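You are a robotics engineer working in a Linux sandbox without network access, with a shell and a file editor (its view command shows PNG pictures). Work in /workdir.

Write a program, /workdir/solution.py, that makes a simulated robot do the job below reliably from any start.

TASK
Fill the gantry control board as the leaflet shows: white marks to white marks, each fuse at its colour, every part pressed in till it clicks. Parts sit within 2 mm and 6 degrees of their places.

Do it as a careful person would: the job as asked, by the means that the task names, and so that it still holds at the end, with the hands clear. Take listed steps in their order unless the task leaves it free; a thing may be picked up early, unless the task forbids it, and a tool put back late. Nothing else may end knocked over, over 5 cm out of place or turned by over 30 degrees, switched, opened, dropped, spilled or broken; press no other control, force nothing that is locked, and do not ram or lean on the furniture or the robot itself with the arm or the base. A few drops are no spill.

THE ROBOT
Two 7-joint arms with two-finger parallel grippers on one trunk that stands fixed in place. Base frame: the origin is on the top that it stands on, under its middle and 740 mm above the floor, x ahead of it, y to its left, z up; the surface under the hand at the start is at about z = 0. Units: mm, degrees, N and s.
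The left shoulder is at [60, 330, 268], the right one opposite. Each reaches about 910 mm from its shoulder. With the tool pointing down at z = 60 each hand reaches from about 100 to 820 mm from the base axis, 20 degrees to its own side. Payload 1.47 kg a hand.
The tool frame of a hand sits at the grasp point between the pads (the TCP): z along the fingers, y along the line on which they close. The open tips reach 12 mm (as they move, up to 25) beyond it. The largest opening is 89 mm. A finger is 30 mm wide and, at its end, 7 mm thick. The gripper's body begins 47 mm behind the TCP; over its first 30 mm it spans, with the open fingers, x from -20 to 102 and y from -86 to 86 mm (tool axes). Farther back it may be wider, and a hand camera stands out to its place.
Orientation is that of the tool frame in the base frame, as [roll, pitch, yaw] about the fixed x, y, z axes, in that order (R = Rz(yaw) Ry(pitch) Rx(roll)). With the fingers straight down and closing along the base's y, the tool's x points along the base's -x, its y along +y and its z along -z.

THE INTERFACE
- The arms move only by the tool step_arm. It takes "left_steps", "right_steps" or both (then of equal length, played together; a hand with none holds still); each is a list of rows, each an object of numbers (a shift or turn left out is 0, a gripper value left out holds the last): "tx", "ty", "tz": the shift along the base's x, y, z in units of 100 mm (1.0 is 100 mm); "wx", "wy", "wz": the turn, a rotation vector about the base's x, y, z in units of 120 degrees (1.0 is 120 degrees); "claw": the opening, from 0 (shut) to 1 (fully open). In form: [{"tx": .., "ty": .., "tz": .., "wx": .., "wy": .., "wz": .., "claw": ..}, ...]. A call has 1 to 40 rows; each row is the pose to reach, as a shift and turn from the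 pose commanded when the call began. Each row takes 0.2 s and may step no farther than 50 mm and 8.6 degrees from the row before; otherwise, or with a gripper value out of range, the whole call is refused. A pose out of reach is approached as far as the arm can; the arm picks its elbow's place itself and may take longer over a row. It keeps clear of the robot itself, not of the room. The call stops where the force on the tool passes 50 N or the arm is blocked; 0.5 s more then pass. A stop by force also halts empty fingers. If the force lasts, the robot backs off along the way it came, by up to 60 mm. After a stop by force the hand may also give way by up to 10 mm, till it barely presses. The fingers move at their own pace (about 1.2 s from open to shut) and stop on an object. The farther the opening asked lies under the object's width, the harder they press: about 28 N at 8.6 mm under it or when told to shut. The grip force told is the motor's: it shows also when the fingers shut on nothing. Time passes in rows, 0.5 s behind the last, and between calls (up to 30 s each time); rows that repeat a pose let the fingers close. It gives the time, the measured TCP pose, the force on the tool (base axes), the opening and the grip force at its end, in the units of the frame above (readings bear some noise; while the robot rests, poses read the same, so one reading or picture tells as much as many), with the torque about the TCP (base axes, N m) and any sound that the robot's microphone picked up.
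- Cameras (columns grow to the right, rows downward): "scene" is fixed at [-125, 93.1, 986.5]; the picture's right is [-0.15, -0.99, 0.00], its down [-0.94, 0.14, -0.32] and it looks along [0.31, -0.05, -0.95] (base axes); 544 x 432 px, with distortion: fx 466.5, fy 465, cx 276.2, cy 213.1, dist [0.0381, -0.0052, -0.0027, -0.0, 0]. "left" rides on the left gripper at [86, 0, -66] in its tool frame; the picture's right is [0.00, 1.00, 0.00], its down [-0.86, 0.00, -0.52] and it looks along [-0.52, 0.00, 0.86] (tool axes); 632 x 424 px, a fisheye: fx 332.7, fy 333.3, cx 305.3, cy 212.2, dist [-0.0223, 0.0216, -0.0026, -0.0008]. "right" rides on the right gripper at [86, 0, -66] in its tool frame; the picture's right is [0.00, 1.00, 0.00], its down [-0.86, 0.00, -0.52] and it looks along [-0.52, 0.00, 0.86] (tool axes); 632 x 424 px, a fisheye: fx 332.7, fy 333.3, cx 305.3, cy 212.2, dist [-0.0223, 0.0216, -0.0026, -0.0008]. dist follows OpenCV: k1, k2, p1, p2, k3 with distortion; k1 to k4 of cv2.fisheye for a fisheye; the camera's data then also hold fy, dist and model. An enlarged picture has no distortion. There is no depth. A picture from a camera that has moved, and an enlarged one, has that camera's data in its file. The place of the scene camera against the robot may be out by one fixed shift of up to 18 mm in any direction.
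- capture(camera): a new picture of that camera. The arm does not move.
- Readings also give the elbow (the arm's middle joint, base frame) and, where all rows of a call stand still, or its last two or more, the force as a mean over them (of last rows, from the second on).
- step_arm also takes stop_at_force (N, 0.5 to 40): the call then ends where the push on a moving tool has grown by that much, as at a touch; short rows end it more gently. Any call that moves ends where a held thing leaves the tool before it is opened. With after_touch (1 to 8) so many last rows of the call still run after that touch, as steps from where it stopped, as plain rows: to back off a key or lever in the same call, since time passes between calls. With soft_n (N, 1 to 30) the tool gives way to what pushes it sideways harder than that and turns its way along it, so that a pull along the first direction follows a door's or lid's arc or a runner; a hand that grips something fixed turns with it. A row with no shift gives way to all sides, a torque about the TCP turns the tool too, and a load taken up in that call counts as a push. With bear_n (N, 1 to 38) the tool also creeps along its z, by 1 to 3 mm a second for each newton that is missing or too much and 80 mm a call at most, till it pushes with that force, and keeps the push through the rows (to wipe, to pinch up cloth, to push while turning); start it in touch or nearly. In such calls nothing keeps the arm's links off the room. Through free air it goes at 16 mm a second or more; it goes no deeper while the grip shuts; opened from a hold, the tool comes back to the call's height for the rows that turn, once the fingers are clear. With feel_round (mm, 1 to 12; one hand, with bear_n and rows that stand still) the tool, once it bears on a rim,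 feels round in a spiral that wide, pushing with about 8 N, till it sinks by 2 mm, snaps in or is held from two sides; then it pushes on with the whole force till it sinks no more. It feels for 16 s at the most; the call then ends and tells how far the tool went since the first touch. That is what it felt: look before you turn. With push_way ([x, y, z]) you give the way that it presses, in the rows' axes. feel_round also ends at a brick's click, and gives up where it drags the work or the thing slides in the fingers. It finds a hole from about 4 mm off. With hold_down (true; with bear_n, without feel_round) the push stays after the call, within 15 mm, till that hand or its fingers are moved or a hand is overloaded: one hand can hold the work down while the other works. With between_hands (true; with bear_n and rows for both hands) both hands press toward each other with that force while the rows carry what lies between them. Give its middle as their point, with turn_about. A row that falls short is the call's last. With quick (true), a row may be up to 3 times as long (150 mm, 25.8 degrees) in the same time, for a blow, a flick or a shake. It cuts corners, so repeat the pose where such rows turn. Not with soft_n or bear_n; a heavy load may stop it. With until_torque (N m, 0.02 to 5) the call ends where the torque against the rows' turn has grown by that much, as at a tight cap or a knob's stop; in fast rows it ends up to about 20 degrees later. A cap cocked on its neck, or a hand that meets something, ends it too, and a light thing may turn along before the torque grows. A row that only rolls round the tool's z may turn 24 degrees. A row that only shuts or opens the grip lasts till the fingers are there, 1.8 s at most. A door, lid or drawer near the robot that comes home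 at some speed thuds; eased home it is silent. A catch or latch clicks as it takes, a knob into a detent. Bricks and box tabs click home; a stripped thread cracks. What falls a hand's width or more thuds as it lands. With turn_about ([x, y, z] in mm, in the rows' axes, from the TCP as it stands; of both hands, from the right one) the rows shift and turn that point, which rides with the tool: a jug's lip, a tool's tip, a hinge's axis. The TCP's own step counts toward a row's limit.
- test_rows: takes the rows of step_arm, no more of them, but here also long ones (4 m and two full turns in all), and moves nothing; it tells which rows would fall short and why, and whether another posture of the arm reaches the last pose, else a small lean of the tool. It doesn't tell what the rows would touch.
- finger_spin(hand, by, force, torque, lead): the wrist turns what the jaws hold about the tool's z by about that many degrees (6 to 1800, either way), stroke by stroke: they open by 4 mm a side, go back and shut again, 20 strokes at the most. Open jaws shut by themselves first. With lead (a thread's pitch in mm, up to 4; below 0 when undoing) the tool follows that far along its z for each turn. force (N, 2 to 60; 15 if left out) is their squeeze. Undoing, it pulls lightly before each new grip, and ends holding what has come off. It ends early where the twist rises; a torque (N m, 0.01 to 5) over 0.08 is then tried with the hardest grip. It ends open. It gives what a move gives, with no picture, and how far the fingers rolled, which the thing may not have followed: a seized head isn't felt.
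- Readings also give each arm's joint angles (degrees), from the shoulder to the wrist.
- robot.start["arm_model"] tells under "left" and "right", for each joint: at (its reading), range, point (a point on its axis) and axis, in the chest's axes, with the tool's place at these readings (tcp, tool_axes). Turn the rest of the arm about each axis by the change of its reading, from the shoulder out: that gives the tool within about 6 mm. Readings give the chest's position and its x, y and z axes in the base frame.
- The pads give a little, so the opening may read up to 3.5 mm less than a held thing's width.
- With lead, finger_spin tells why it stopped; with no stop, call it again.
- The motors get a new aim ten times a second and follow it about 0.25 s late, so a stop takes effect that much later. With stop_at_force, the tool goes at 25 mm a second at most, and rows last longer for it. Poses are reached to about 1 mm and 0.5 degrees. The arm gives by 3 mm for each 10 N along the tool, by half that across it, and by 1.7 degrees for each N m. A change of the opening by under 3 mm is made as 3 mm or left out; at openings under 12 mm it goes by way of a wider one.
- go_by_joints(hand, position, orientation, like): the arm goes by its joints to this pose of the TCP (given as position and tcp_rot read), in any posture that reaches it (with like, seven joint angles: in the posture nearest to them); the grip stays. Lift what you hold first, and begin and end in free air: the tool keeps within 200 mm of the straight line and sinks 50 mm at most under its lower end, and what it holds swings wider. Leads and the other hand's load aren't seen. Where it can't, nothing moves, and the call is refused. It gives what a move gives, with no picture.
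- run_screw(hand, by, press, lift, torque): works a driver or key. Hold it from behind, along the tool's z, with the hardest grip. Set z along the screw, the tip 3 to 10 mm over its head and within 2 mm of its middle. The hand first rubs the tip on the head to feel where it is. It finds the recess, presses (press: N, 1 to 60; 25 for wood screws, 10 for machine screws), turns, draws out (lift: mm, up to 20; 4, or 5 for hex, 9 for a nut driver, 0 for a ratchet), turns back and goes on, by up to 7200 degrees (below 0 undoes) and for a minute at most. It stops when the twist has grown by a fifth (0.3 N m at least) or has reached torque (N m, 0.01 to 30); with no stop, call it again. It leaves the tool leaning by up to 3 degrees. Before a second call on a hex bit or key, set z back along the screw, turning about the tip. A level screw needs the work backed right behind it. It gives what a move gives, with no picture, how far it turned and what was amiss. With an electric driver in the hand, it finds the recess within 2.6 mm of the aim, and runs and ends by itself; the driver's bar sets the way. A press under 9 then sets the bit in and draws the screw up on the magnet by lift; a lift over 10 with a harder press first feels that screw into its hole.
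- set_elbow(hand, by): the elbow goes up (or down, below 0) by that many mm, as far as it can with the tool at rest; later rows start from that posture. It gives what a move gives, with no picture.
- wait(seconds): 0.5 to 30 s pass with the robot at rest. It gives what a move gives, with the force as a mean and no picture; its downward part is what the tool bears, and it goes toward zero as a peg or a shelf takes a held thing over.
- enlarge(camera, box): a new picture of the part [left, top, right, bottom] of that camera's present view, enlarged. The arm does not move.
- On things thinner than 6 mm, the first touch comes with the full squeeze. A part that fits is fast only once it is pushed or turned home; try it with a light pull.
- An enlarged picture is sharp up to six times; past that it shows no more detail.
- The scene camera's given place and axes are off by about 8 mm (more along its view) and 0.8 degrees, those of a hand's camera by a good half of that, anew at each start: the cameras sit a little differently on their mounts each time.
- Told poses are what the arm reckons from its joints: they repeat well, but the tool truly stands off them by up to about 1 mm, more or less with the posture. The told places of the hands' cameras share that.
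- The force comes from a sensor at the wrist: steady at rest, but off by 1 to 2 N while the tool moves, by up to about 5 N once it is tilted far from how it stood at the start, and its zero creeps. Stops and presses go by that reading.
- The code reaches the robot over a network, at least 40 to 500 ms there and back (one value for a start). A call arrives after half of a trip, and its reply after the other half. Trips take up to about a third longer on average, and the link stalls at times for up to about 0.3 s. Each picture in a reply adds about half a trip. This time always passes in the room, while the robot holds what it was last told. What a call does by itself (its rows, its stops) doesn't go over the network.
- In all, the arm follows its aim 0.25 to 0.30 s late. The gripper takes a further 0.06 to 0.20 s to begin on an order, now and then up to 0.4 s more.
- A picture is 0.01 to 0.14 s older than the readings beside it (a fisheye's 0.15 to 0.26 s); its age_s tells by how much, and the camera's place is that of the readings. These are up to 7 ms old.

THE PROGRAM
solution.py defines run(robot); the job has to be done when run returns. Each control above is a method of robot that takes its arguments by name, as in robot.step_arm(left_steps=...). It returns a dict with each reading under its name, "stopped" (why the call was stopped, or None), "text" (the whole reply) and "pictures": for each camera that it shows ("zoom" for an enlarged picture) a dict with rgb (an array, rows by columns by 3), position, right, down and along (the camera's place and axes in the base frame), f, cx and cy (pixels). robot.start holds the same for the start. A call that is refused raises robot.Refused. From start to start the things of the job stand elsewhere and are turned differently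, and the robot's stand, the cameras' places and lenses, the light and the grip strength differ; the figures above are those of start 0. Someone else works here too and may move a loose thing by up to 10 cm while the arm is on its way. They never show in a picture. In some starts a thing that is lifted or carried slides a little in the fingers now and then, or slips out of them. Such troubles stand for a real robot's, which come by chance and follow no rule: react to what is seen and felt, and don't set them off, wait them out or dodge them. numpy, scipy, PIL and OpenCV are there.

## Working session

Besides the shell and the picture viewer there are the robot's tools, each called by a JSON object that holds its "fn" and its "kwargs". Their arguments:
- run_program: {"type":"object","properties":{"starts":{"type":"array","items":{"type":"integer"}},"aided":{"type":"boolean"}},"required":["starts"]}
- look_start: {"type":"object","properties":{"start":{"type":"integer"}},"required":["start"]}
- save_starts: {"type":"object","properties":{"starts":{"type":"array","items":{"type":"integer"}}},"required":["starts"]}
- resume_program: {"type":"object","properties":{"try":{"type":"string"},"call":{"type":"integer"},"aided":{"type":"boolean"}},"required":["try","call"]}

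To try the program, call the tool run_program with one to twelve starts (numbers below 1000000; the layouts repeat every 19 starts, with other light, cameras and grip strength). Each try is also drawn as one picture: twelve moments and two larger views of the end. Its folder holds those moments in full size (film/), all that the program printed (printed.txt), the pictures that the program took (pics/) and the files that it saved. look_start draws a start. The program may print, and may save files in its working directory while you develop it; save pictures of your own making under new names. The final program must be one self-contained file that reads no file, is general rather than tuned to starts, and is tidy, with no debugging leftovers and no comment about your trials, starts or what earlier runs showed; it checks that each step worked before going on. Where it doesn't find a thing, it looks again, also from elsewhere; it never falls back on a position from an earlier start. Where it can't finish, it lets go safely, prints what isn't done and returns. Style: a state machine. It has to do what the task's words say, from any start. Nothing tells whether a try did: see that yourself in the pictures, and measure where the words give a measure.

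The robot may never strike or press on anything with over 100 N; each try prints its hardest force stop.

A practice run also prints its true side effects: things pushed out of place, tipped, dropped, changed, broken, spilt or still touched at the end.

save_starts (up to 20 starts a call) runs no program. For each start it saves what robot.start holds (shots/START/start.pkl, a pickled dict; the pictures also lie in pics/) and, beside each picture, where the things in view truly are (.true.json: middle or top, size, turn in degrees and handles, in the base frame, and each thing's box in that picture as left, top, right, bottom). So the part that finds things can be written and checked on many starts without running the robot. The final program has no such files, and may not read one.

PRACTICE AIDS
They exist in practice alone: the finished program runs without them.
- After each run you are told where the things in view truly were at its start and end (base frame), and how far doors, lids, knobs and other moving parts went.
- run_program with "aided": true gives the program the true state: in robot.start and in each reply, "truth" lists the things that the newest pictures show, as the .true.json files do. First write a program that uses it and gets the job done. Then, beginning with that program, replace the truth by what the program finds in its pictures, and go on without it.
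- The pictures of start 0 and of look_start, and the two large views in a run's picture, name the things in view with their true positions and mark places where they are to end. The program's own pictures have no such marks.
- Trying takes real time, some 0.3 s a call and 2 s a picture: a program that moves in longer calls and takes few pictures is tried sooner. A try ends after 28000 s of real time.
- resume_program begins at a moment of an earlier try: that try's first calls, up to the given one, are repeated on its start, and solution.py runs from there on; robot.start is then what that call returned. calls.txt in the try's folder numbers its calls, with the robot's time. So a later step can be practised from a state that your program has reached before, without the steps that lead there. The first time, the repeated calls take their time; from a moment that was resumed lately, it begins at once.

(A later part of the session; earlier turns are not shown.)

```bash
cd /workdir; cat src/j_grasp.py
```

```text
# ------------------------------------------------------------------ grasps

STANDOFF = 26.0
LEAST_CONTACT, LEAST_SEATING_CONTACT = 11.0, 30.0
MOST_SEATING_LEAN = 27.0
# The room round a part as a grasp is tried: how much wider than the part the fingers
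# open, how far they stay from other things, and what that costs.
ROOMS = ((13.0, 3.0, 0.0), (9.0, 2.0, 0.7), (6.0, 0.8, 2.0))


@dataclass(eq=False)
class Grasp:
    """A hold with the tool's pose and the held face's points, both in the part's frame."""
    hold: Hold
    tool: np.ndarray
    face: np.ndarray
    cost: float
    opening: float = 0.0

    def contact(self):
        """The area on which a pad bears."""
        x, _, z = apply(inverse(self.tool), self.face).T
        beyond = np.maximum(np.c_[np.abs(x) - PAD_HALF_WIDTH, z - tip_reach(self.hold.width)] + 3, 0)
        return self.hold.area * (np.linalg.norm(beyond, axis=1) < 3).mean()

    def squared(self, kind):
        """The grasp with the pads flat on the held faces and those midway between them."""
        on_sleeve = kind.round and not self.hold.spare
        across = unit(self.tool[:3, 1] * ((1, 1, 0) if on_sleeve else np.eye(3)[self.hold.axis]))
        position = self.tool[:3, 3] + across * (across @ (self.hold.middle - self.tool[:3, 3]))
        along = unit(np.cross(self.tool[:3, 0], across))
        face = apply(turn(Z, heading(across) - 90), self.hold.points) if on_sleeve else self.face
        return replace(self, tool=axes(np.cross(across, along), along, position), face=face)

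    def boxes(self, opening=None):
        """The room that the hand takes as it opens and shuts, in the tool's frame."""
        opening = opening or self.opening
        return np.vstack([finger_boxes(self.hold.width, opening), palm_boxes(opening)])


def approaches(kind, way, tilts, slides):
    """Grasps with the fingers pointing about this way (in the part's frame) and their
    tips just level with the held faces; the plainest first."""
    grasps = []
    for hold in kind.holds:
        rolls = (0,) if not kind.round else range(0, 180, 15) if abs(way[2]) > 0.9 else (heading(way),)
        for roll, side, tilt in itertools.product(rolls, (1, -1), tilts):
            across, face = side * turn(Z, roll)[:3, hold.axis], apply(turn(Z, roll), hold.points)
            along = apply(turn(across, tilt), unit(way - (way @ across) * across))
            if along @ way > 0.55:
                tool = axes(np.cross(across, along), along, hold.middle)
                side_reach, _, top = apply(inverse(tool), face).min(0) / 0.92
                cost = (np.degrees(np.arccos(min(along @ way, 1))) / 22) ** 2 + 1.5 * hold.spare
                grasps += [Grasp(hold, tool @ shift(slide, 0, top - tip_reach(hold.width)), face, cost + abs(slide) / 15)
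                           for slide in slides if abs(slide) + side_reach < PAD_HALF_WIDTH - 2]
    return sorted(grasps, key=lambda grasp: grasp.cost)


def sunk(kind, grasp, opening, obstacles, clearance):
    """An approach taken as deep as the obstacles (in the part's frame) let it go, or None."""
    hand, fingers = grasp.boxes(opening), finger_boxes(grasp.hold.width + 1, opening)

    def free(depth):
        tool = grasp.tool @ shift(z=depth)
        return (least_gap(posed(tool, hand), obstacles, 5) > clearance
                and (kind.round or box_gaps(posed(tool, fingers), kind.shape.boxes).min() > 0.4))

    extent = np.ptp(apply(inverse(grasp.tool), grasp.face)[:, 2]) / 0.92
    depth = wanted = deepest = min(kind.grip_depth, extent + (4 if kind.round else 2))
    if not free(wanted):
        depth = 2.0
        if not free(depth):
            return None
        for _ in range(5):
            middle = (depth + deepest) / 2
            depth, deepest = (middle, deepest) if free(middle) else (depth, middle)
    grasp = Grasp(grasp.hold, grasp.tool @ shift(z=depth), grasp.face, grasp.cost, opening)
    if grasp.contact() < LEAST_CONTACT:
        return None
    grasp.cost += 30 / grasp.contact() + 4 * (1 - depth / wanted) ** 2
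    return grasp


def widened(boxes, margin):
    """The boxes, grown sideways but not upward."""
    boxes = boxes.copy()
    boxes[:, 3:6] += margin * np.sqrt(np.maximum(1 - boxes[:, 12:15] ** 2, 0))
    return boxes


@dataclass(eq=False)
class Move:
    """A hand's pose with the joint angles for it, and the cost of the way that it belongs to."""
    cost: float
    hand: str
    pose: np.ndarray
    joints: np.ndarray
    grasp: Grasp = None


def cheapest(moves):
    return min((move for move in moves if move), key=lambda move: move.cost, default=None)


class Planner:
    """Chooses how a part gets from where it lies into its socket."""

    PASSING, SETTING_DOWN = 2.5, 9.0

    def __init__(self, mover):
        self.mover, self.rig, self.bench = mover, mover.rig, mover.bench
        self.barred = []

    def bar(self, move, within=5.0):
        """Keep off a move that turned out not to work, and off those within some mm of it."""
        self.barred.append((move, within))

    def move(self, hand, pose, grasp=None):
        """The move to a pose while the other arm is parked, or None."""
        if any(hand == move.hand and (np.array(gap(pose, move.pose)) < (within, 9)).all() for move, within in self.barred):
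            return None
        posture = self.mover.posture(hand, pose, hand_boxes(grasp.opening if grasp else 0))
        stretch = max(0, norm((pose[:3, 3] - self.rig.arms[hand].foot)[:2]) - 420) / 400
        return posture and Move(posture[1] + stretch, hand, pose, posture[0], grasp)

    def seating(self, hand, grasp, socket, obstacles):
        """The move that seats a part which is held like this, or None."""
        tilt, moves = lean(-grasp.tool[:3, 2]), []
        if tilt > MOST_SEATING_LEAN or grasp.hold.spare or grasp.contact() < LEAST_SEATING_CONTACT:
            return None
        for half_turn in socket.kind.turns:
            pose = self.bench.board @ socket.seat @ turn(Z, half_turn) @ grasp.tool
            if least_gap(posed(pose, grasp.boxes(grasp.hold.width + 7)), obstacles, 5) > 0.3:
                moves.append(self.move(hand, pose, grasp))
        move = cheapest(moves)
        if move:
            stripe_hidden = socket.kind.round * (np.degrees(np.arccos(np.clip(-grasp.tool[1, 0], -1, 1))) / 35) ** 2
            off_centre = max(0, norm(apply(grasp.tool, tip_reach(grasp.hold.width) * Z)[:2]) - 7)
            move.cost += (tilt / 15) ** 2 + (45 / grasp.contact()) ** 2 + (off_centre / 8) ** 2 + stripe_hidden
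        return move

    def takings(self, giver, given, socket, obstacles):
        """The grasps with which the other hand could take a part over and seat it; the best first."""
        kind, grasps = socket.kind, []
        giving = np.vstack([posed(given.tool @ shift(z=-back), given.boxes(given.hold.width + 9)) for back in (0, STANDOFF)])
        for grasp in approaches(kind, -Z, (0, -12, 12), (0, -6, 6)):
            if grasps and grasp.cost > min(found.cost for found in grasps) + 0.5:
                break
            grasp = not grasp.hold.spare and sunk(kind, grasp, grasp.hold.width + 11, giving, 2.5)
            if grasp and least_gap(posed(grasp.tool @ shift(z=-STANDOFF), grasp.boxes()), giving, 9) > 6:
                seating = self.seating(OTHER[giver], grasp, socket, obstacles)
                if seating:
                    grasp.cost += seating.cost
                    grasps.append(grasp)
        return sorted(grasps, key=lambda grasp: grasp.cost)

    def onward_cost(self, hand, grasp, socket, obstacles):
        """What it takes to get a part that is held like this into its socket; with no socket, out of the way."""
        if not socket:
            return self.SETTING_DOWN
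        seating = self.seating(hand, grasp, socket, obstacles)
        if seating:
            return min(seating.cost, self.SETTING_DOWN)
        takings = lean(-grasp.tool[:3, 2]) > 40 and self.takings(hand, grasp, socket, obstacles)
        return min(self.PASSING + takings[0].cost, self.SETTING_DOWN) if takings else self.SETTING_DOWN

    def picking(self, part, socket):
        """The best move to take a loose part, or None."""
        obstacles, best = self.bench.obstacles(part), None
        near = obstacles[point_gaps(part.middle[None], obstacles)[0] < 200]
        around = [posed(inverse(part.pose), widened(near, margin)) for _, margin, _ in ROOMS]
        least_onward = self.SETTING_DOWN if not socket else self.PASSING + 0.5 if lean(part.pose[:3, 2]) > 75 else 0.0
        for approach in approaches(part.kind, -part.pose[2, :3], (0, -12, 12, -24, 24, -36, 36, -48, 48),
                                   (0, -6, 6, -12, 12, -17.5, 17.5, -22, 22)):
            if best and approach.cost + least_onward > best.cost - 0.5:
                break
            grasps = []
            for (wider, _, cost), boxes in zip(ROOMS, around):
                if not grasps or grasps[-1].cost > approach.cost + cost + 1.5:
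                    grasp = sunk(part.kind, approach, approach.hold.width + wider, boxes, 0.4)
                    if grasp:
                        grasp.cost += cost
                        grasps.append(grasp)
            grasp = cheapest(grasps)
            for hand in HANDS if grasp else ():
                move = self.move(hand, part.pose @ grasp.tool, grasp)
                if move and not (best and move.cost + grasp.cost + least_onward > best.cost):
                    move.cost += grasp.cost + self.onward_cost(hand, grasp, socket, obstacles)
                    best = cheapest([best, move])
        return best

    def meeting(self, giver, given, taken):
        """The giver's and the taker's moves for passing a part from one grasp to the other, or None."""
        taker, obstacles, options = OTHER[giver], self.bench.obstacles(), []
        inward, to_giver = {hand: -SIDE[hand] * Y for hand in HANDS}, inverse(taken.tool) @ given.tool
        for tilt, swivel, roll in itertools.product(range(0, 91, 15), (0, -25, 25), range(0, 360, 15)):
            taking = turn(Z, swivel) @ turn(np.cross(inward[taker], Z), tilt) @ axes(level(roll), -Z)
            ways = {taker: taking[:3, 2], giver: (taking @ to_giver)[:3, 2]}
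            if ways[giver][2] < 0.2 and (tilt or not swivel):
                options.append((sum(norm(ways[hand] - unit(inward[hand] - Z + 0.2 * X)) ** 2 for hand in HANDS), taking))
        places = [np.array([x, y, z]) for x, z in ((290, 105), (290, 150), (260, 210)) for y in (0, -60, -120)]
        risks = [place[2] / 100 + abs(place[1]) / 150 + max(0, 1.5 - self.bench.off_board(place) / 40) for place in places]
        best = None
        for count, (cost, taking) in enumerate(sorted(options, key=lambda option: option[0])):
            for risk, place in sorted(zip(risks, places), key=lambda option: option[0]):
                if best and (2 * cost + risk > best[0] - 0.5 or count > 40):
                    break
                poses = {taker: placed(taking, place), giver: placed(taking, place) @ to_giver}
                bodies = {taker: taken.boxes(), giver: given.boxes(given.hold.width + 9)}
                if all(least_gap(posed(poses[hand], bodies[hand]), obstacles) > Mover.AIR + 3 for hand in HANDS):
                    moves = [self.move(giver, poses[giver], given), self.move(taker, poses[taker], taken)]
                    if all(moves) and self.mover.room_between(
                            giver, moves[0].joints, bodies[giver], moves[1].joints, bodies[taker]) > Mover.AIR:
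                        total = 2 * cost + risk + sum(move.cost for move in moves)
                        best = min(best or (np.inf,), (total, *moves), key=lambda option: option[0])
        return best and best[1:]

    def setting_down(self, hand, kind, grasp):
        """The move that lays a held part on a free spot of the table, or None."""
        obstacles, rests, moves = self.bench.obstacles(), [], []
        ups = [unit(-grasp.tool[:3, 2] * (1, 1, 0) + 1e-6 * X)] if kind.round else [X, -X, Y, -Y, Z, -Z]
        for up in ups + [-grasp.tool[:3, 2]]:
            tilt, bottom = lean(-(tipped(up) @ grasp.tool)[:3, 2]), (kind.shape.hull @ up).min()
            hand_low = box_gaps(posed(shift(z=300) @ tipped(up) @ grasp.tool, grasp.boxes()), TABLE).min() - 300
            steady = kind.round or any(abs(up @ rest) > 0.99 for rest in kind.rests)
            rests.append(((tilt / 25) ** 2 + max(0, bottom - hand_low) + 3 * (not steady), shift(z=-min(bottom, hand_low)) @ tipped(up)))
        rest = min(rests, key=lambda option: option[0])[1]
        spots = np.array([(x, y, 40.0) for x in range(170, 460, 20) for y in range(-240, 420, 20)])
        room = point_gaps(spots * (1, 1, 0), obstacles[1:]).min(1)
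        from_foot = np.min([np.linalg.norm(spots - arm.foot, axis=1) for arm in self.rig.arms.values()], axis=0)
        cost = ((np.maximum(0, 70 - room) / 15) ** 2 + (np.maximum(0, 260 - from_foot) / 50) ** 2
                + np.linalg.norm(spots[:, :2] - (310, 60 * SIDE[hand] + 30), axis=1) / 120)
        for i in np.argsort(cost)[:30:3]:
            for yaw in range(-180, 180, 30):
                pose = shift(*spots[i, :2]) @ turn(Z, yaw) @ rest @ grasp.tool
                move = least_gap(posed(pose, grasp.boxes()), obstacles[1:]) > 8 and self.move(hand, pose, grasp)
                if move:
                    move.cost += cost[i] + abs(yaw) / 120
                    moves.append(move)
            if len(moves) > 12:
                break
        return cheapest(moves)

    def pressing(self, socket):
        """The move that sets the shut fingertips on a seated part, or None."""
        top = apply(self.bench.board @ socket.seat, (*socket.kind.holds[0].middle[:2], socket.kind.shape.high[2]))
        poses = [axes(level(yaw), -Z, top + tip_reach(0) * Z) for yaw in range(0, 360, 90)]
        obstacles = self.bench.obstacles(self.bench.seated[socket])
        return cheapest(self.move(hand, pose) for hand in HANDS for pose in poses
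                        if least_gap(posed(pose, hand_boxes(0)), obstacles) > 2)
```

```bash
cd /workdir; cat src/k_hands.py; cat dev/spy.py; cat dev/t_state.py dev/go.sh dev/sum.sh
```

```text
# ---------------------------------------------------------- handling parts

class Hands:
    """Takes, passes, lays down and seats one part at a time."""

    # For each try at a socket: how far toward the camera it begins, as the part's place is least sure
    # that way; the push; and how widely the part feels round for its hole.
    TRIES = ((0, 28, 3), (1.2, 28, 3), (-1.2, 34, 3), (0, 34, 5))

    def __init__(self, mover, scout, planner):
        self.mover, self.scout, self.planner = mover, scout, planner
        self.rig, self.bench = mover.rig, mover.bench
        self.hand, self.kind, self.grasp = HANDS[0], None, None

    def note_hold(self, hand, kind=None, grasp=None):
        self.hand, self.kind, self.grasp = hand, kind, grasp
        for each in HANDS:
            self.mover.held[each] = Part(kind, inverse(grasp.tool)) if grasp and each == hand else None

    def held(self):
        """The held part as it now stands in the base frame."""
        return Part(self.kind, self.rig.tool(self.hand) @ inverse(self.grasp.tool))

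    def grips(self, hand, hold):
        return max(hold.width - 4.0, 1.0) < self.rig.opening(hand) < hold.width + 1.5

    def check_hold(self):
        if not self.grips(self.hand, self.grasp.hold):
            raise Trouble(f'the {self.kind.name} has slipped in the {self.hand} hand')

    def short_of(self, move, way):
        """The hand, the pose and the joint angles of a move that is shifted some way."""
        pose = moved(move.pose, way)
        joints = self.rig.arms[move.hand].solve(pose, move.joints)
        if joints is None:
            raise Trouble(f'the {move.hand} arm has no posture for that pose')
        return move.hand, pose, joints

    def adjust(self, hand, pose):
        """Make a short, exact move."""
        self.mover.swing(hand, pose, self.rig.joints(hand))

    def rise(self, hand, height):
        """Lift a hand, straight up if it can and else backward."""
        for up in (height, height / 2):
            for pose in (moved(self.rig.aim[hand], up * Z), self.rig.aim[hand] @ shift(z=-up)):
                if self.rig.reaches(hand, pose):
                    return self.rig.glide(hand, pose, 10.0)
        raise Trouble(f'the {hand} hand cannot rise')

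    def close_in(self, hand, pose, beyond=0.0):
        """Slide the open fingers round a part. A touch near the end of the way is the floor under it."""
        if not self.rig.reaches(hand, pose):
            raise Trouble(f'the {hand} hand would meet the robot')
        if self.rig.feel(hand, pose @ shift(z=beyond)):
            short = apply(inverse(self.rig.tool(hand)), pose[:3, 3])[2]
            self.adjust(hand, self.rig.tool(hand) @ shift(z=-0.7 if short < 2.5 else -STANDOFF + short))
            if short >= 2.5:
                raise Trouble(f'the {hand} fingers met something {short:.0f} mm early')

    def shut_on(self, hand, part, grasp):
        """Grip a part, and give the grasp as it came about."""
        self.rig.grip(hand, 0)
        if not self.grips(hand, grasp.hold):
            width = self.rig.opening(hand)
            self.rig.grip(hand, grasp.opening)
            raise Trouble(f'the {hand} fingers shut to {width:.0f} mm and not on the {part.kind.name}')
        astray = apply(inverse(part.pose @ grasp.tool), self.rig.tool(hand)[:3, 3])
        return replace(grasp, tool=grasp.tool @ shift(astray[0], 0, astray[2]))

    def hover(self, move):
        """Bring the open fingers over a loose part."""
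        self.rig.grip(move.hand, move.grasp.opening)
        self.mover.go(*self.short_of(move, -STANDOFF * move.pose[:3, 2]))

    def sight_loose(self, hand, part):
        """The part as it shows under the hovering fingers, or None where it is gone."""
        view = self.scout.look(hand, part.middle, part.kind.shape.span + 14)
        turns = [turn(Z, quarter + a) for quarter in (0, 90, 180, 270) for a in range(-12, 13, 4)]
        seen = followed(view, self.bench.grounded(part), resting(part), turns, 7)
        return seen if (seen.worth > 0.25 and seen.support > 0.52) or (seen.worth > 0.12 and seen.support > 0.7) else None

    def pick(self, part, move):
        hand, pose = move.hand, part.pose @ move.grasp.tool
        self.adjust(hand, pose @ shift(z=-STANDOFF))
        tips = box_gaps(posed(pose, move.grasp.boxes()), TABLE).min() - self.bench.floor(part.middle)
        self.close_in(hand, pose, 2.0 if -2 < tips < 1.5 else 0.0)
        self.note_hold(hand, part.kind, self.shut_on(hand, part, move.grasp))
        self.bench.loose.remove(part)
        self.rise(hand, 65)
        self.check_hold()

    def measure_held(self, view, play, least_support):
        """Measure how the part sits in the fingers. Tells whether it shows there as it should."""
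        self.check_hold()
        self.grasp = self.grasp.squared(self.kind)
        tool = self.rig.tool(self.hand)
        seen = in_fingers(view, self.held(), tool, play)
        if seen.support > least_support:
            self.note_hold(self.hand, self.kind, replace(self.grasp, tool=inverse(seen.pose) @ tool))
        return seen.support > least_support

    def sight_held(self):
        return self.measure_held(self.scout.look(self.hand, self.held().middle, self.kind.shape.span + 8), 0.6, 0.45)

    def pass_over(self, giving, taking):
        """Pass the held part to the other hand."""
        giver, taker, grasp = giving.hand, taking.hand, taking.grasp
        self.mover.go(giver, giving.pose, giving.joints)
        self.check_hold()
        self.rig.grip(taker, grasp.opening)
        _, far, joints = self.short_of(taking, -(STANDOFF + 35) * taking.pose[:3, 2])
        self.mover.travel(taker, far, joints)
        try:
            taken = self.take_over(taking)
        except Trouble:
            self.rig.glide(taker, far, 10.0)
            raise
        self.rig.grip(giver, self.grasp.hold.width + 9)
        self.note_hold(taker, self.kind, taken)
        self.rig.glide(giver, self.rig.aim[giver] @ shift(z=-STANDOFF - 35), 10.0)
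        self.check_hold()

    def take_over(self, taking):
        """Shut the free hand on the part that the other holds out to it."""
        taker, grasp, expected = taking.hand, taking.grasp, taking.pose @ inverse(taking.grasp.tool)
        self.adjust(taker, taking.pose @ shift(z=-STANDOFF))
        part = self.held()
        view = self.scout.look(taker, part.middle, part.kind.shape.span + 10)
        view.blockers.append((finger_shape(self.rig.opening(self.hand)), self.rig.tool(self.hand)))
        part = followed(view, part, loose_in_roll(part, spring(1.0, 2.0)), [np.eye(4)], 5)
        if part.support < 0.4 or norm(part.middle - apply(expected, self.kind.shape.middle)) > 3.0:
            raise Trouble(f'the {self.kind.name} has slid in the {self.hand} hand')
        if part.kind.round:
            roll = heading(apply(inverse(placed(part.pose, (0, 0, 0))), expected[:3, 0]))
            grasp = replace(grasp, tool=turn(Z, roll) @ grasp.tool)
        self.adjust(taker, part.pose @ grasp.tool @ shift(z=-STANDOFF))
        self.close_in(taker, part.pose @ grasp.tool)
        return self.shut_on(taker, part, grasp)

    def lay_down(self, move):
        """Lay the held part on the table, and give it as it then lies."""
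        hand = self.hand
        self.mover.go(*self.short_of(move, 35 * Z))
        self.rig.feel(hand, moved(move.pose, -3 * Z))
        if self.rig.tool(hand)[2, 3] > move.pose[2, 3] + 12:
            self.rise(hand, 30)
            raise Trouble('the spot on the table is not free')
        self.bench.loose.append(self.held())
        self.let_go(10)
        return self.bench.loose[-1]

    def let_go(self, wider):
        """Open the fingers this much wider than the part, and lift them off it."""
        hand = self.hand
        self.rig.grip(hand, self.grasp.hold.width + wider)
        self.note_hold(hand)
        self.rise(hand, 35)

    def lower_and_let_go(self):
        """Set the held part down on whatever is under it."""
        tool = self.rig.tool(self.hand)
        self.rig.step(self.hand, self.rig.rows(self.hand, moved(tool, -tool[2, 3] * Z), 4.0), stop_at_force=4.0)
        self.let_go(10)

    def sight_board(self, view, part):
        """The board's pose as a close view shows it behind a part, or None."""
        view.blockers.append((part.kind.shape, part.pose))
        fit = fit_edges([view], BOARD, self.bench.board, spring((1.5, 1.5, 0.4), (0.1, 0.1, 0.2)), (2, 1, 0.5))
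        view.blockers.pop()
        return fit.pose if fit.support > 0.3 else None

    def sight_socket(self, socket, move, play=0.3, least_support=0.5):
        """The tool's pose that seats the held part, from one picture of it and the socket."""
        view = self.scout.look(self.hand, (self.held().middle + apply(self.bench.board, socket.seat[:3, 3])) / 2, 46)
        if not self.measure_held(view, play, least_support):
            raise Trouble(f'the {self.kind.name} does not show in the {self.hand} hand as it should')
        board = self.sight_board(view, self.held())
        if board is None:
            raise Trouble('the board does not show well')
        goal = min((board @ socket.seat @ turn(Z, a) @ self.grasp.tool for a in self.kind.turns),
                   key=lambda goal: gap(goal, move.pose)[1])
        if (np.array(gap(goal, move.pose)) > (6, 10)).any():
            self.rise(self.hand, 20)
            raise Trouble(f'the {self.kind.name} has shifted in the {self.hand} hand')
        return goal

    def insert(self, socket, move):
        """Put the held part into a socket and press it. Tells whether it clicked."""
        hand, pins, play = self.hand, -self.kind.shape.low[2], 0.3
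        self.mover.go(*self.short_of(move, (pins + 10) * Z))
        goal = self.sight_socket(socket, move)
        for toward, force, search in self.TRIES:
            self.adjust(hand, moved(goal, (pins + 4) * Z))
            goal, play = self.sight_socket(socket, move, play), 1.5
            self.adjust(hand, moved(goal, (pins + 2.5) * Z + toward * unit(goal[:3, 0] * (1, 1, 0))))
            if self.rig.bear(hand, force, 3, feel_round=search):
                return True
            if (self.rig.tool(hand) - goal)[2, 3] < pins / 2:
                goal = self.sight_socket(socket, replace(move, pose=goal), play, 0.2)
                if (self.rig.tool(hand) - goal)[2, 3] < pins / 2:
                    return False
            self.adjust(hand, moved(self.rig.tool(hand), 8 * Z))
        self.rise(hand, 20)
        raise Trouble(f'the {self.kind.name} does not enter {socket.name}')

    def height_seen(self, socket):
        """How far the part in a socket stands above its seat, as the hand's camera sees it; or None."""
        part = self.bench.seated[socket]
        view = self.scout.look(self.hand, part.middle, 46, socket)
        board = self.sight_board(view, part)
        if board is None:
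            return None
        seat, stiffness = board @ socket.seat, spring((0.15, 0.15, 2), (1.5, 1.5, 0.5))
        seen = max((judged([view], part.kind, fit_edges([view], part.kind.shape, seat @ shift(z=z), stiffness, (1.6, 0.9, 0.5)))
                    for z in np.arange(0, 1 - part.kind.shape.low[2], 2.0)), key=lambda found: found.worth)
        return apply(inverse(seat), seen.middle)[2] - part.kind.shape.middle[2] if seen.worth > 0.25 else None

    def heights(self, socket):
        """The same from where the hand stands and then from two other sides, wherever the part shows."""
        middle = self.bench.seated[socket].middle
        for bearings in ((), (180, 135, 225), (90, 270, 0)):
            if bearings:
                self.hand = self.scout.nearer_hand(middle)
                in_sight = works(self.mover.face, self.hand, middle, 215, (30, 40), bearings)
            else:
                ahead = apply(inverse(self.rig.camera(self.hand)), middle)
                in_sight = norm(ahead) < 260 and lean(ahead) < 28
            height = self.height_seen(socket) if in_sight else None
            if height is not None:
                yield height

    def press_home(self, move):
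        """Press a part down with the shut fingertips; the move is theirs with the part seated.
        Tells whether it clicked."""
        hand = move.hand
        self.rig.grip(hand, 0)
        self.mover.go(*self.short_of(move, 25 * Z))
        self.rig.feel(hand, move.pose)
        clicked = self.rig.bear(hand, 30, 14, soft_n=4)
        self.rig.step(hand, self.rig.rows(hand, moved(self.rig.aim[hand], 45 * Z), 10.0))
        self.rig.grip(hand, 40)
        self.hand = hand
        return clicked


# ---- development aids
import pickle, time, os, traceback, re
np.set_printoptions(suppress=True, precision=2, linewidth=170)
LOG = []; MOVES = []; TRACE = open('trace.txt', 'w')
def say(*a): print(*a, file=TRACE, flush=True)
class Spy:
    def __init__(s, robot):
        s.r = robot; s.start = robot.start; s.Refused = robot.Refused; s.last = dict(robot.start); s.tag = None; s.n = 0; s.job = None
    def __getattr__(s, name):
        def f(**k):
            try:
                r = getattr(s.r, name)(**k)
            except s.Refused as e:
                h = k.get('hand', 'left'); say('      REFUSED', name, h, str(e)[:24], 'from', np.array(s.last[h + '_position']), np.round(s.last[h + '_joint angles']), 'to', np.array(k.get('position', 0)), np.round(k.get('like', 0)))
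                MOVES.append(dict(ok=False, k=k, last={a: b for a, b in s.last.items() if a not in ('pictures', 'text', 'truth')})); raise
            if name == 'go_by_joints': MOVES.append(dict(ok=True, k=k, last={a: b for a, b in s.last.items() if a not in ('pictures', 'text', 'truth')}, after=r[k['hand'] + '_joint angles'], took=r['time'] - s.last['time']))
            s.n += 1
            if name != 'test_rows': s.last.update(r)
            elif 'every row is in reach' not in r['text']: say('      test:', r['text'][:260].replace('\n', ' '))
            if name == 'enlarge':
                LOG.append(dict(tag=s.tag, camera=s.job and s.job.rig.camera(k['camera']), n=s.n, hand=k['camera'], picture=r['pictures']['zoom'], truth=r.get('truth'),
                                reading={a: b for a, b in s.last.items() if a not in ('pictures', 'text', 'truth')}))
            extra = {a: b for a, b in k.items() if not a.endswith('_steps')} if name == 'step_arm' else {}
            sound = r.get('heard') or []
            h = 'left' if 'left_steps' in k or k.get('hand') == 'left' else 'right'
            claw = name == 'step_arm' and 'claw' in k[h + '_steps'][0]
            if extra or sound or r.get('stopped') or claw:
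                say(f'      #{s.n} {name} {h} {extra} pos {r.get(h + "_position")} F {r.get(h + "_ft_force")} w {r.get(h + "_gripper_width")} g {r.get(h + "_grip_force")} | {r.get("stopped")} | {sound}')
            return r
        return f
def save_log():
    for l in LOG:
        l['picture'] = dict(l['picture'], rgb=cv2.imencode('.jpg', l['picture']['rgb'], [cv2.IMWRITE_JPEG_QUALITY, 96, cv2.IMWRITE_JPEG_SAMPLING_FACTOR, cv2.IMWRITE_JPEG_SAMPLING_FACTOR_444])[1])
    pickle.dump(LOG, open('log.pkl', 'wb'))
def desc(g): return f'hold{g.hold.axis} w{g.hold.width} +{g.opening-g.hold.width:.0f} z{g.tool[:3,2]} x{g.tool[:3,0]} tip{apply(g.tool,(0,0,tip_reach(g.hold.width)))} A{g.contact():.0f}'
def wrap_method(cls, name, after):
    old = getattr(cls, name)
    def new(self, *a, **k):
        r = old(self, *a, **k); after(self, r, *a, **k); return r
    setattr(cls, name, new)
_followed = followed
def followed(view, part, stiffness, rotations, slack, *more):
    r = _followed(view, part, stiffness, rotations, slack, *more)
    say(f'    followed#{len(LOG)-1} {part.kind.name} worth {r.worth:.2f} sup {r.support:.2f} moved {r.middle - part.middle} turned {untwist(inverse(part.pose) @ r.pose)[3:]}')
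    LOG[-1].setdefault('fits', []).append((part.kind.name, part.pose, r.pose, r.worth)); LOG[-1]['camera'] = view.camera
    return r
_in_fingers = in_fingers
def in_fingers(view, part, tool, play):
    r = _in_fingers(view, part, tool, play)
    say(f'    held#{len(LOG)-1} {part.kind.name} worth {r.worth:.2f} sup {r.support:.2f} moved {(r.middle - part.middle) @ tool[:3,:3]} turned {untwist(inverse(tool) @ r.pose @ inverse(part.pose) @ tool)[3:]}')
    LOG[-1].setdefault('fits', []).append((part.kind.name, part.pose, r.pose, r.worth)); LOG[-1]['camera'] = view.camera
    return r
wrap_method(Planner, 'picking', lambda s, m, p, so: say('    plan', p.middle, m and (m.hand, round(float(m.cost), 1), desc(m.grasp))))
wrap_method(Hands, 'sight_socket', lambda s, g, *a, **k: say('    goal', g[:3, 3], 'from here', untwist(inverse(g) @ s.rig.tool(s.hand)), desc(s.grasp)))
wrap_method(Scout, 'inspect', lambda s, m, p: say('    inspect', p.middle, m and (m.middle, m.pose[2, :3], round(float(m.worth), 2))))
wrap_method(Hands, 'height_seen', lambda s, h, *a: say(f'    height#{len(LOG)-1}', h))
wrap_method(Planner, 'meeting', lambda s, m, h, a, b: say('    meeting', desc(a), '->', desc(b), m and [(x.hand, x.pose[:3, 3], x.pose[:3, 2]) for x in m]))
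def snapshot(job):
    b = job.bench; P = lambda p: (p.kind.name, p.pose, p.worth); h = job.hands
    return dict(board=b.board, leaflet=b.leaflet, holder=b.holder, corr=dict(job.rig.correction), mount=job.rig.mount, loose=[P(p) for p in b.loose], doubtful=[P(p) for p in b.doubtful],
                seated={s.name: P(p) for s, p in b.seated.items()}, aim=dict(job.rig.aim), res=[])
def restore(job, d):
    b = job.bench; P = lambda t: Part(next(k for k in KINDS if k.name == t[0]), t[1], t[2])
    b.board, b.leaflet, b.holder, job.rig.correction, job.rig.mount, job.rig.aim = d['board'], d['leaflet'], d['holder'], d['corr'], d['mount'], d['aim']
    b.loose, b.doubtful = [P(t) for t in d['loose']], [P(t) for t in d['doubtful']]
    b.seated = {s: P(d['seated'][s.name]) for s in SOCKETS if s.name in d['seated']}; job.scout.tours = 1
def freeze(o, memo):
    if id(o) in memo: return memo[id(o)]
    if isinstance(o, Kind): return {'@': 'kind', 'n': o.name}
    if isinstance(o, Socket): return {'@': 'socket', 'n': o.name}
    if isinstance(o, (Part, Grasp, Move, Hold, Effort)):
        memo[id(o)] = d = {'@': type(o).__name__}; d['v'] = {k: freeze(v, memo) for k, v in vars(o).items()}; return d
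    if isinstance(o, dict): return {'@': 'dict', 'v': [(freeze(k, memo), freeze(v, memo)) for k, v in o.items()]}
    if isinstance(o, (list, tuple)): return type(o)(freeze(v, memo) for v in o)
    return o.copy() if isinstance(o, np.ndarray) else o
def thaw(o, memo):
    if isinstance(o, (list, tuple)): return type(o)(thaw(v, memo) for v in o)
    if not isinstance(o, dict): return o
    if id(o) in memo: return memo[id(o)]
    t = o['@']
    if t == 'kind': return next(k for k in KINDS if k.name == o['n'])
    if t == 'socket': return next(k for k in SOCKETS if k.name == o['n'])
    if t == 'dict': return {thaw(k, memo): thaw(v, memo) for k, v in o['v']}
    memo[id(o)] = r = globals()[t](**{k: thaw(v, memo) for k, v in o['v'].items()}); return r
def holders(job): return dict(job=job, bench=job.bench, mover=job.mover, hands=job.hands, scout=job.scout, planner=job.planner, rig=job.rig)
SKIP = ('rig', 'bench', 'mover', 'hands', 'scout', 'planner', 'robot', 'reading', 'arms', 'lenses', 'postures')
def full(job): return freeze({n: {k: v for k, v in vars(o).items() if k not in SKIP and not callable(v)} for n, o in holders(job).items()}, {})
def unfull(job, d):
    for n, attrs in thaw(d, {}).items(): vars(holders(job)[n]).update(attrs)
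SNAPS = {}; STATES = []
def traced(robot, resume=None, only=None, state=None):
    """resume=(run, call) restores the bench at a choose; state=(run, index) restores everything at any state"""
    robot = Spy(robot); t0 = time.time(); old = resume or state
    if old:
        first = f'/workdir/runs/{old[0]}/start.pkl'
        first = pickle.load(open(first if os.path.exists(first) else f'/workdir/shots/{old[0].split("start")[1]}/start.pkl', 'rb'))
        now = {**first, **robot.start, 'pictures': first['pictures']}
        robot.start = first; job = Job(robot); job.rig.reading = dict(now); robot.last = dict(now)
    else:
        job = Job(robot)
    robot.job = job
    pickle.dump({k: v for k, v in robot.start.items()}, open('start.pkl', 'wb'))
    for name in [n for n in vars(Job) if not n.startswith('_') and n != 'run' and callable(getattr(Job, n)) and getattr(Job, n).__code__.co_argcount == 1]:
        def w(f=getattr(job, name), name=name):
            robot.tag = (name, job.socket and job.socket.name)
            if name == 'choose': SNAPS[robot.n] = snapshot(job)
            say(f'[S{len(STATES)} c{robot.n} t={job.rig.reading["time"]:.0f} real={time.time() - t0:.0f}] {name} {job.socket and job.socket.name}')
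            STATES.append(dict(name=name, n=robot.n, time=job.rig.reading['time'], state=full(job), reading={a: b for a, b in job.rig.reading.items() if a not in ('pictures', 'text', 'truth')}))
            try: return f()
            except Trouble as e: say('  TROUBLE', e); raise
            except Exception: say('  BUG', traceback.format_exc()[-900:]); raise
        w.__name__ = name
        setattr(job, name, w)
    if resume:
        d = pickle.load(open(f'/workdir/runs/{resume[0]}/snaps.pkl', 'rb'))[resume[1]]; robot.n = resume[1]
        restore(job, d); job.begin = job.choose; job.done = list(job.bench.seated)
    if state:
        d = pickle.load(open(f'/workdir/runs/{state[0]}/states.pkl', 'rb'))[state[1]]; robot.n = d['n']
        unfull(job, d['state']); job.rig.reading = {**d['reading'], **{k: v for k, v in now.items() if k in d['reading'] and first.get(k) is not v}}; job.begin = getattr(job, d['name'])
    if only is not None: job.agenda = [s for s in SOCKETS if s.name in only]
    try: job.run()
    except Exception: print(traceback.format_exc()[-900:])
    finally:
        save_log(); pickle.dump(SNAPS, open('snaps.pkl', 'wb')); pickle.dump(STATES, open('states.pkl', 'wb')); pickle.dump(MOVES, open('moves.pkl', 'wb'))
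        if SNAPS: pickle.dump(SNAPS[min(SNAPS)], open('bench.pkl', 'wb'))
    print('time', job.rig.reading['time'], 'real', round(time.time() - t0), 'seated', len(job.done))
"""a job restored from a state, on the kinematic stand-in"""
import t_kin
from lib import *
src=open('/workdir/dev/spy.py').read(); exec(src[src.index('def desc('):src.index('def wrap_method')]); exec(src[src.index('def freeze('):src.index('SNAPS = {}')])
def restored(run,i):
    run=glob.glob(f'/workdir/runs/{run}*')[0]; d=pickle.load(open(run+'/states.pkl','rb'))[i]
    r=t_kin.Fake(int(run.split('start')[1])%19); r.start=pickle.load(open(run+'/start.pkl','rb')); job=r.job=Job(r); unfull(job,d['state']); job.rig.reading=dict(d['reading']); job.planner.barred=[]
    for h in HANDS: r.j[h]=job.rig.joints(h); r.p[h]=job.rig.aim[h]; r.w[h]=job.rig.opening(h)
    return job
if __name__=='__main__':
    for i in (74,165):
        job=restored('028_start22',i); t=time.time(); m=job.planner.picking(job.part,job.socket); print(m and (m.hand,m.cost,desc(m.grasp)),time.time()-t)
#!/bin/sh
# go.sh "args of traced": builds solution.py with the tracing wrapper
cd /workdir; (cat dev/spy.py; echo "def run(robot): traced(robot, $1)") > /tmp/x.py; dev/build.sh /tmp/x.py
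#!/bin/sh
# sum.sh run-prefix: sounds, troubles and detours of each try
for r in /workdir/runs/$1*; do t=$r/trace.txt
echo "== $(basename $r) snaps $(grep -c snap $t) thud $(grep -c thud $t) pop $(grep -c '| pop\|, pop' $t) refused $(grep -c REFUSED $t) lay $(grep -c '] lay_down' $t) pass $(grep -c '] pass_over' $t) press $(grep -c '] press' $t) search $(grep -c '] search' $t) survey $(grep -c '] survey' $t) review $(grep -c '] review' $t) bears $(grep -c bear_n $t)"
grep "TROUBLE\|BUG" $t | cut -c1-200
sed -n '/] review/,$p' $t | grep height | awk '{printf "%s ", ($2=="None"?"None":sprintf("%.1f",$2))} END {print ""}'
done
```

```bash
cd /workdir; dev/sum.sh 031 2>/dev/null | cut -c1-160 | uniq -c | head -150; cat dev/t_kin.py
```

```text
      1 == 031_start38 snaps 13 thud 0 pop 0 refused 2 lay 1 pass 5 press 0 search 1 survey 1 review 1 bears 13
      1   TROUBLE the left hand was stopped (left hand): the held thing left the tool; the commanded pose is now the measured one
      1 0.4 1.0 0.6 1.1 None 0.5 0.6 0.5 1.1 0.9 0.8 0.7 0.5 0.6 
      1 == 031_start39 snaps 13 thud 0 pop 0 refused 0 lay 0 pass 5 press 1 search 0 survey 1 review 1 bears 14
      1 1.0 0.6 None 0.8 1.0 0.6 0.5 0.6 0.6 0.3 0.5 None 0.1 0.6 0.5 
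      1 == 031_start41 snaps 11 thud 0 pop 0 refused 0 lay 2 pass 9 press 1 search 4 survey 25 review 5 bears 12
      1   TROUBLE the right hand was stopped (right hand): the held thing left the tool; the commanded pose is now the measured one
      1   TROUBLE the right hand ends 9 mm from its aim
      1   TROUBLE the left fingers shut to 0 mm and not on the terminal block
      2   TROUBLE the terminal block has slid in the right hand
      1   TROUBLE the left hand was stopped (left hand): the held thing left the tool; the commanded pose is now the measured one
      1   TROUBLE the capacitor has slid in the right hand
      2   TROUBLE the right hand was stopped in row 5 (right hand): the held thing left the tool; the commanded pose is now the measured one
      1   TROUBLE the left hand was stopped (left hand): the held thing left the tool; the commanded pose is now the measured one
    128   TROUBLE the fingers have no room round the red fuse
      1 0.7 0.9 0.9 0.8 None 0.5 0.5 0.2 0.5 1.2 0.4 0.2 0.5 0.9 0.9 0.9 0.4 0.5 0.0 0.1 -0.2 0.4 0.3 0.6 0.9 0.7 0.7 0.3 0.5 0.6 0.3 -0.2 0.4 0.1 0.7 0.8 0.8 0.9 None 
      1 == 031_start42 snaps 13 thud 0 pop 0 refused 0 lay 0 pass 5 press 0 search 0 survey 1 review 1 bears 13
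      1 1.0 0.9 0.6 0.3 0.5 0.5 0.5 0.7 0.5 0.5 0.6 0.4 0.1 
      1 == 031_start43 snaps 13 thud 0 pop 0 refused 0 lay 2 pass 4 press 0 search 0 survey 2 review 1 bears 13
      1 0.8 0.9 0.4 0.6 None 0.6 0.7 0.3 0.7 0.3 0.2 0.2 0.7 0.1 
      1 == 031_start44 snaps 13 thud 0 pop 0 refused 1 lay 4 pass 4 press 0 search 1 survey 1 review 1 bears 13
      1 1.4 0.8 0.6 0.8 0.5 0.7 0.5 0.9 1.0 0.8 0.2 0.4 0.1 
      1 == 031_start45 snaps 13 thud 0 pop 0 refused 0 lay 2 pass 4 press 0 search 1 survey 1 review 1 bears 13
      1 0.8 0.9 0.7 0.8 0.6 0.5 0.6 0.4 0.3 0.4 0.5 0.4 0.3 
      1 == 031_start49 snaps 13 thud 0 pop 0 refused 1 lay 1 pass 4 press 3 search 2 survey 1 review 1 bears 15
      1   TROUBLE the right hand was stopped in row 5 (right hand): the held thing left the tool; the commanded pose is now the measured one
      1   TROUBLE the right hand ends 3 mm from its aim
      1 1.2 0.7 1.2 0.9 0.4 0.5 0.7 -0.2 0.1 0.7 0.6 0.4 0.3 
      1 == 031_start50 snaps 6 thud 0 pop 0 refused 13 lay 1 pass 0 press 0 search 6 survey 81 review 5 bears 8
      1   TROUBLE the right hand ends 10 mm from its aim
     45   TROUBLE the left camera cannot be turned on [142.  64.   7.]
     45   TROUBLE the right camera cannot be turned on [115. -94.   9.]
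     45   TROUBLE the right camera cannot be turned on [234. -23.   3.]
     45   TROUBLE the left camera cannot be turned on [345.  80.   3.]
     45   TROUBLE the left camera cannot be turned on [299.  57.   3.]
      1   TROUBLE the fingers have no room round the relay
     76   TROUBLE the left camera cannot be turned on [313. 378.  17.]
      1   TROUBLE the left camera cannot be turned on [266.  92.  23.]
      3   BUG Traceback (most recent call last):
      1   TROUBLE the left camera cannot be turned on [251. 275.  25.]
      3   BUG Traceback (most recent call last):
      1   TROUBLE the left camera cannot be turned on [251. 227.  25.]
      3   BUG Traceback (most recent call last):
      1   TROUBLE the left camera cannot be turned on [251. 179.  25.]
      3   BUG Traceback (most recent call last):
      1   TROUBLE the left camera cannot be turned on [301. 275.  26.]
     43   TROUBLE the left camera cannot be turned on [142.  64.   7.]
      1   TROUBLE the left camera cannot be turned on [301. 227.  26.]
     88   TROUBLE the left camera cannot be turned on [142.  64.   7.]
     45   TROUBLE the right camera cannot be turned on [115. -94.   9.]
     45   TROUBLE the right camera cannot be turned on [234. -23.   3.]
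     45   TROUBLE the left camera cannot be turned on [345.  80.   3.]
     45   TROUBLE the left camera cannot be turned on [299.  57.   3.]
     90   TROUBLE the left camera cannot be turned on [313. 378.  17.]
     12   BUG Traceback (most recent call last):
    135   TROUBLE the left camera cannot be turned on [142.  64.   7.]
     45   TROUBLE the right camera cannot be turned on [115. -94.   9.]
     45   TROUBLE the right camera cannot be turned on [234. -23.   3.]
     45   TROUBLE the left camera cannot be turned on [345.  80.   3.]
     45   TROUBLE the left camera cannot be turned on [299.  57.   3.]
     90   TROUBLE the left camera cannot be turned on [313. 378.  17.]
     12   BUG Traceback (most recent call last):
    135   TROUBLE the left camera cannot be turned on [142.  64.   7.]
     45   TROUBLE the right camera cannot be turned on [115. -94.   9.]
     45   TROUBLE the right camera cannot be turned on [234. -23.   3.]
     45   TROUBLE the left camera cannot be turned on [345.  80.   3.]
     45   TROUBLE the left camera cannot be turned on [299.  57.   3.]
     90   TROUBLE the left camera cannot be turned on [313. 378.  17.]
     12   BUG Traceback (most recent call last):
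    135   TROUBLE the left camera cannot be turned on [142.  64.   7.]
     45   TROUBLE the right camera cannot be turned on [115. -94.   9.]
     45   TROUBLE the right camera cannot be turned on [234. -23.   3.]
     45   TROUBLE the left camera cannot be turned on [345.  80.   3.]
     45   TROUBLE the left camera cannot be turned on [299.  57.   3.]
     90   TROUBLE the left camera cannot be turned on [313. 378.  17.]
     12   BUG Traceback (most recent call last):
    135   TROUBLE the left camera cannot be turned on [142.  64.   7.]
     45   TROUBLE the right camera cannot be turned on [115. -94.   9.]
     45   TROUBLE the right camera cannot be turned on [234. -23.   3.]
     45   TROUBLE the left camera cannot be turned on [345.  80.   3.]
     45   TROUBLE the left camera cannot be turned on [299.  57.   3.]
     90   TROUBLE the left camera cannot be turned on [313. 378.  17.]
      1 
      1 == 031_start52 snaps 13 thud 0 pop 0 refused 1 lay 0 pass 4 press 0 search 0 survey 1 review 1 bears 13
      1 0.8 0.9 0.5 1.0 0.5 0.6 0.6 0.8 0.6 0.1 0.7 0.5 0.1 
      1 == 031_start56 snaps 13 thud 0 pop 0 refused 0 lay 3 pass 4 press 0 search 1 survey 2 review 1 bears 13
      1   TROUBLE the board is not in sight
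      1   TROUBLE the right fingers met something 14 mm early
      1   TROUBLE the right fingers met something 13 mm early
      2   TROUBLE the right fingers met something 4 mm early
      2   TROUBLE the left fingers met something 4 mm early
      1 0.9 0.7 0.9 0.3 0.5 None -0.1 0.7 1.2 0.6 0.3 0.6 0.5 0.3 
      1 == 031_start65 snaps 13 thud 0 pop 0 refused 0 lay 3 pass 4 press 0 search 1 survey 1 review 1 bears 13
      1 0.6 1.3 0.5 0.7 0.5 0.5 0.4 None 0.2 0.1 0.3 None 0.4 1.5 0.2 
"""the whole job on a kinematic stand-in for the robot, with true places instead of vision"""
from lib import *
import traceback
def true_bench(s):
    T=truth(s); N={t['name']:t for t in T}
    off=np.array(N['white puzzle piece']['centre'][:2])-(380,-368) if 'white puzzle piece' in N else np.array(N['dark output flange']['centre'][:2])-(302,550)
    board=shift(*(off+(295,40))); h=N['pink parts holder']
    holder=shift(*h['centre'][:2])@turn(Z,h['yaw']+90)
    if 'control board leaflet' in N: l=N['control board leaflet']; leaflet=shift(*l['centre'][:2])@turn(Z,wrap(2*(l['yaw']+90))/2)@shift(-96)
    else: leaflet=board@shift(185,0)
    parts=[]
    for k,t in true_parts(s):
        R=turn(Z,t['yaw']+90)
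        if t['tilt']>45: R=R@(turn(X,90) if 'fuse' in k.name else turn(Y,90))
        p=about_middle(k.shape,R,t['centre']); low=apply(p,k.shape.hull)[:,2].min(); f=max(t['foot_top_z'][0],0)
        parts.append(Part(k,moved(p,(f-low)*Z),.9))
    return board,leaflet,holder,parts
class Eye:
    def __init__(s,e): s.eye=e
class Fake:
    class Refused(Exception): pass
    def __init__(s,n):
        s.start=pickle.load(open(f'/workdir/shots/{n}/start.pkl','rb')); s.arms={h:Arm(h,s.start) for h in HANDS}
        s.j={h:np.array(s.start[h+'_joint angles'],float) for h in HANDS}; s.w={h:88. for h in HANDS}; s.t=0; s.job=None; s.worst={}
        s.p={h:s.arms[h].pose(s.j[h]) for h in HANDS}
    def reply(s):
        r={'stopped':None,'time':s.t}
        for h in HANDS:
            a=pose_arguments(s.p[h]); r.update({h+'_position':a['position'],h+'_tcp_rot':a['orientation'],h+'_joint angles':s.j[h].tolist(),h+'_gripper_width':s.w[h]})
        return r
    def clear(s,h,j):
        m=s.job.mover; b=hand_boxes(s.w[h]); return min(m.room_between(h,j,b,s.j[OTHER[h]],hand_boxes(s.w[OTHER[h]]))+3,m.own_room(h,j,b)+13)
    def go_by_joints(s,hand,position,orientation,like):
        pose=frame(Rotation.from_euler('xyz',orientation,degrees=True).as_matrix(),position); j=s.arms[hand].solve(pose,like)
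        if j is None: j=np.array(like) if gap(s.arms[hand].pose(like),pose)[0]<1 else None
        if j is None or min(s.clear(hand,x) for x in np.linspace(s.j[hand],j,12))<0: print('      refused',hand,np.round(position)); raise s.Refused('no way')
        s.t+=1+np.abs(j-s.j[hand]).max()/42; s.j[hand]=j; s.p[hand]=pose; return s.reply()
    def play(s,k):
        h='left' if 'left_steps' in k else 'right'; j=s.j[h]; pose=s.p[h]
        for row in k[h+'_steps']:
            v=np.array([row.get(a,0) for a in ('tx','ty','tz','wx','wy','wz')])*np.repeat((100,120),3); d=twist(v)
            if not v.any(): continue
            pose=frame(d[:3,:3]@s.p[h][:3,:3],s.p[h][:3,3]+v[:3]); j=s.arms[h].solve(pose,j)
            if j is None or s.clear(h,j)<0: return h,None,None
        return h,j,pose
    def test_rows(s,**k): return {'text':'every row is in reach' if s.play(k)[1] is not None else 'short'}
    def step_arm(s,**k):
        h,j,pose=s.play(k); s.t+=.5+.2*len(k[h+'_steps'])
        if j is not None: s.j[h],s.p[h]=j,pose
        c=k[h+'_steps'][0].get('claw')
        if c is not None: s.w[h]=c*89 or s.width; s.t+=.8
        return s.reply()
def simulate(n,verbose=False):
    robot=Fake(n); job=robot.job=Job(robot); board,leaflet,holder,parts=true_bench(n); b=job.bench; H=job.hands; log=[]
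    def survey():
        if b.board is None:
            for hand,spot in Scout.TILES:
                if not works(job.mover.face,hand,spot,430,(0,15,30),range(0,360,60),range(0,360,90)): log.append(f'  no tile {hand} {spot}')
            b.board=board; looks=[]
            job.scout.look=lambda h,*a: (looks.append(h),Eye(job.rig.camera(h)[:3,3]))[1]; globals()['calibrate']=lambda v,bd:(bd,job.rig.correction); import lib; lib.calibrate=globals()['calibrate']
            job.scout.calibrate_cameras(); log.append(f'  stations {looks.count("left")}+{looks.count("right")} t={robot.t:.0f}')
            b.leaflet,b.holder,b.loose=leaflet,holder,parts
    job.scout.survey=survey
    import lib
    lib.measure=lambda views,kind,middle,bench:(len(views)<2 and log.append('  one view only'),next(replace(p) for p in b.loose if norm(p.middle-middle)<1))[1]
    job.scout.look=lambda h,*a:Eye(job.rig.camera(h)[:3,3])
    def hover(move):
        part=job.part
        job.rig.grip(move.hand,move.grasp.opening); job.mover.go(*H.short_of(move,-STANDOFF*move.pose[:3,2])); robot.width=move.grasp.hold.width
        log.append(f'  {job.socket.name:9} {part.kind.name[:9]:9} {part.middle.round()} {move.hand} cost {move.cost:.1f} tilt {lean(-move.pose[:3,2]):.0f} A{move.grasp.contact():.0f} +{move.grasp.opening-move.grasp.hold.width:.0f} other j1 {robot.j[OTHER[move.hand]][0]:.0f}'+(' spare' if move.grasp.hold.spare else '')); return part
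    H.hover=hover; H.sight_loose=lambda h,p:p; H.sight_held=lambda *a:True; H.sight_socket=lambda so,move,*a:move.pose; H.height_seen=lambda so:0
    def take(taking):
        H.adjust(taking.hand,taking.pose@shift(z=-STANDOFF)); H.close_in(taking.hand,taking.pose); robot.width=taking.grasp.hold.width; log[-1]+=' PASS'; return H.shut_on(taking.hand,H.held(),taking.grasp)
    H.take_over=take
    def bear(hand,*a,**k): job.rig.glide(hand,job.move.pose); return True
    job.rig.bear=bear
    old=H.lay_down
    def lay(m):
        p=old(m); log[-1]+=' LAY'; k=p.kind
        if lean(p.pose[:3,2])<50: p.pose=axes(p.pose[:3,0],Z,p.pose[:3,3])
        p.pose=moved(p.pose,-apply(p.pose,k.shape.hull)[:,2].min()*Z); return p
    H.lay_down=lay
    t=time.time(); job.run()
    print(f'== {n}: {len(job.done)} done, robot {robot.t:.0f} s, cpu {time.time()-t:.0f} s')
    for l in log:
        if verbose or not('cost' in l) or float(l.split('cost ')[1].split()[0])>8 or 'LAY' in l: print(l)
    sys.stdout.flush()
if __name__=='__main__':
    for n in eval(sys.argv[1]): simulate(n,len(sys.argv)>2)
```

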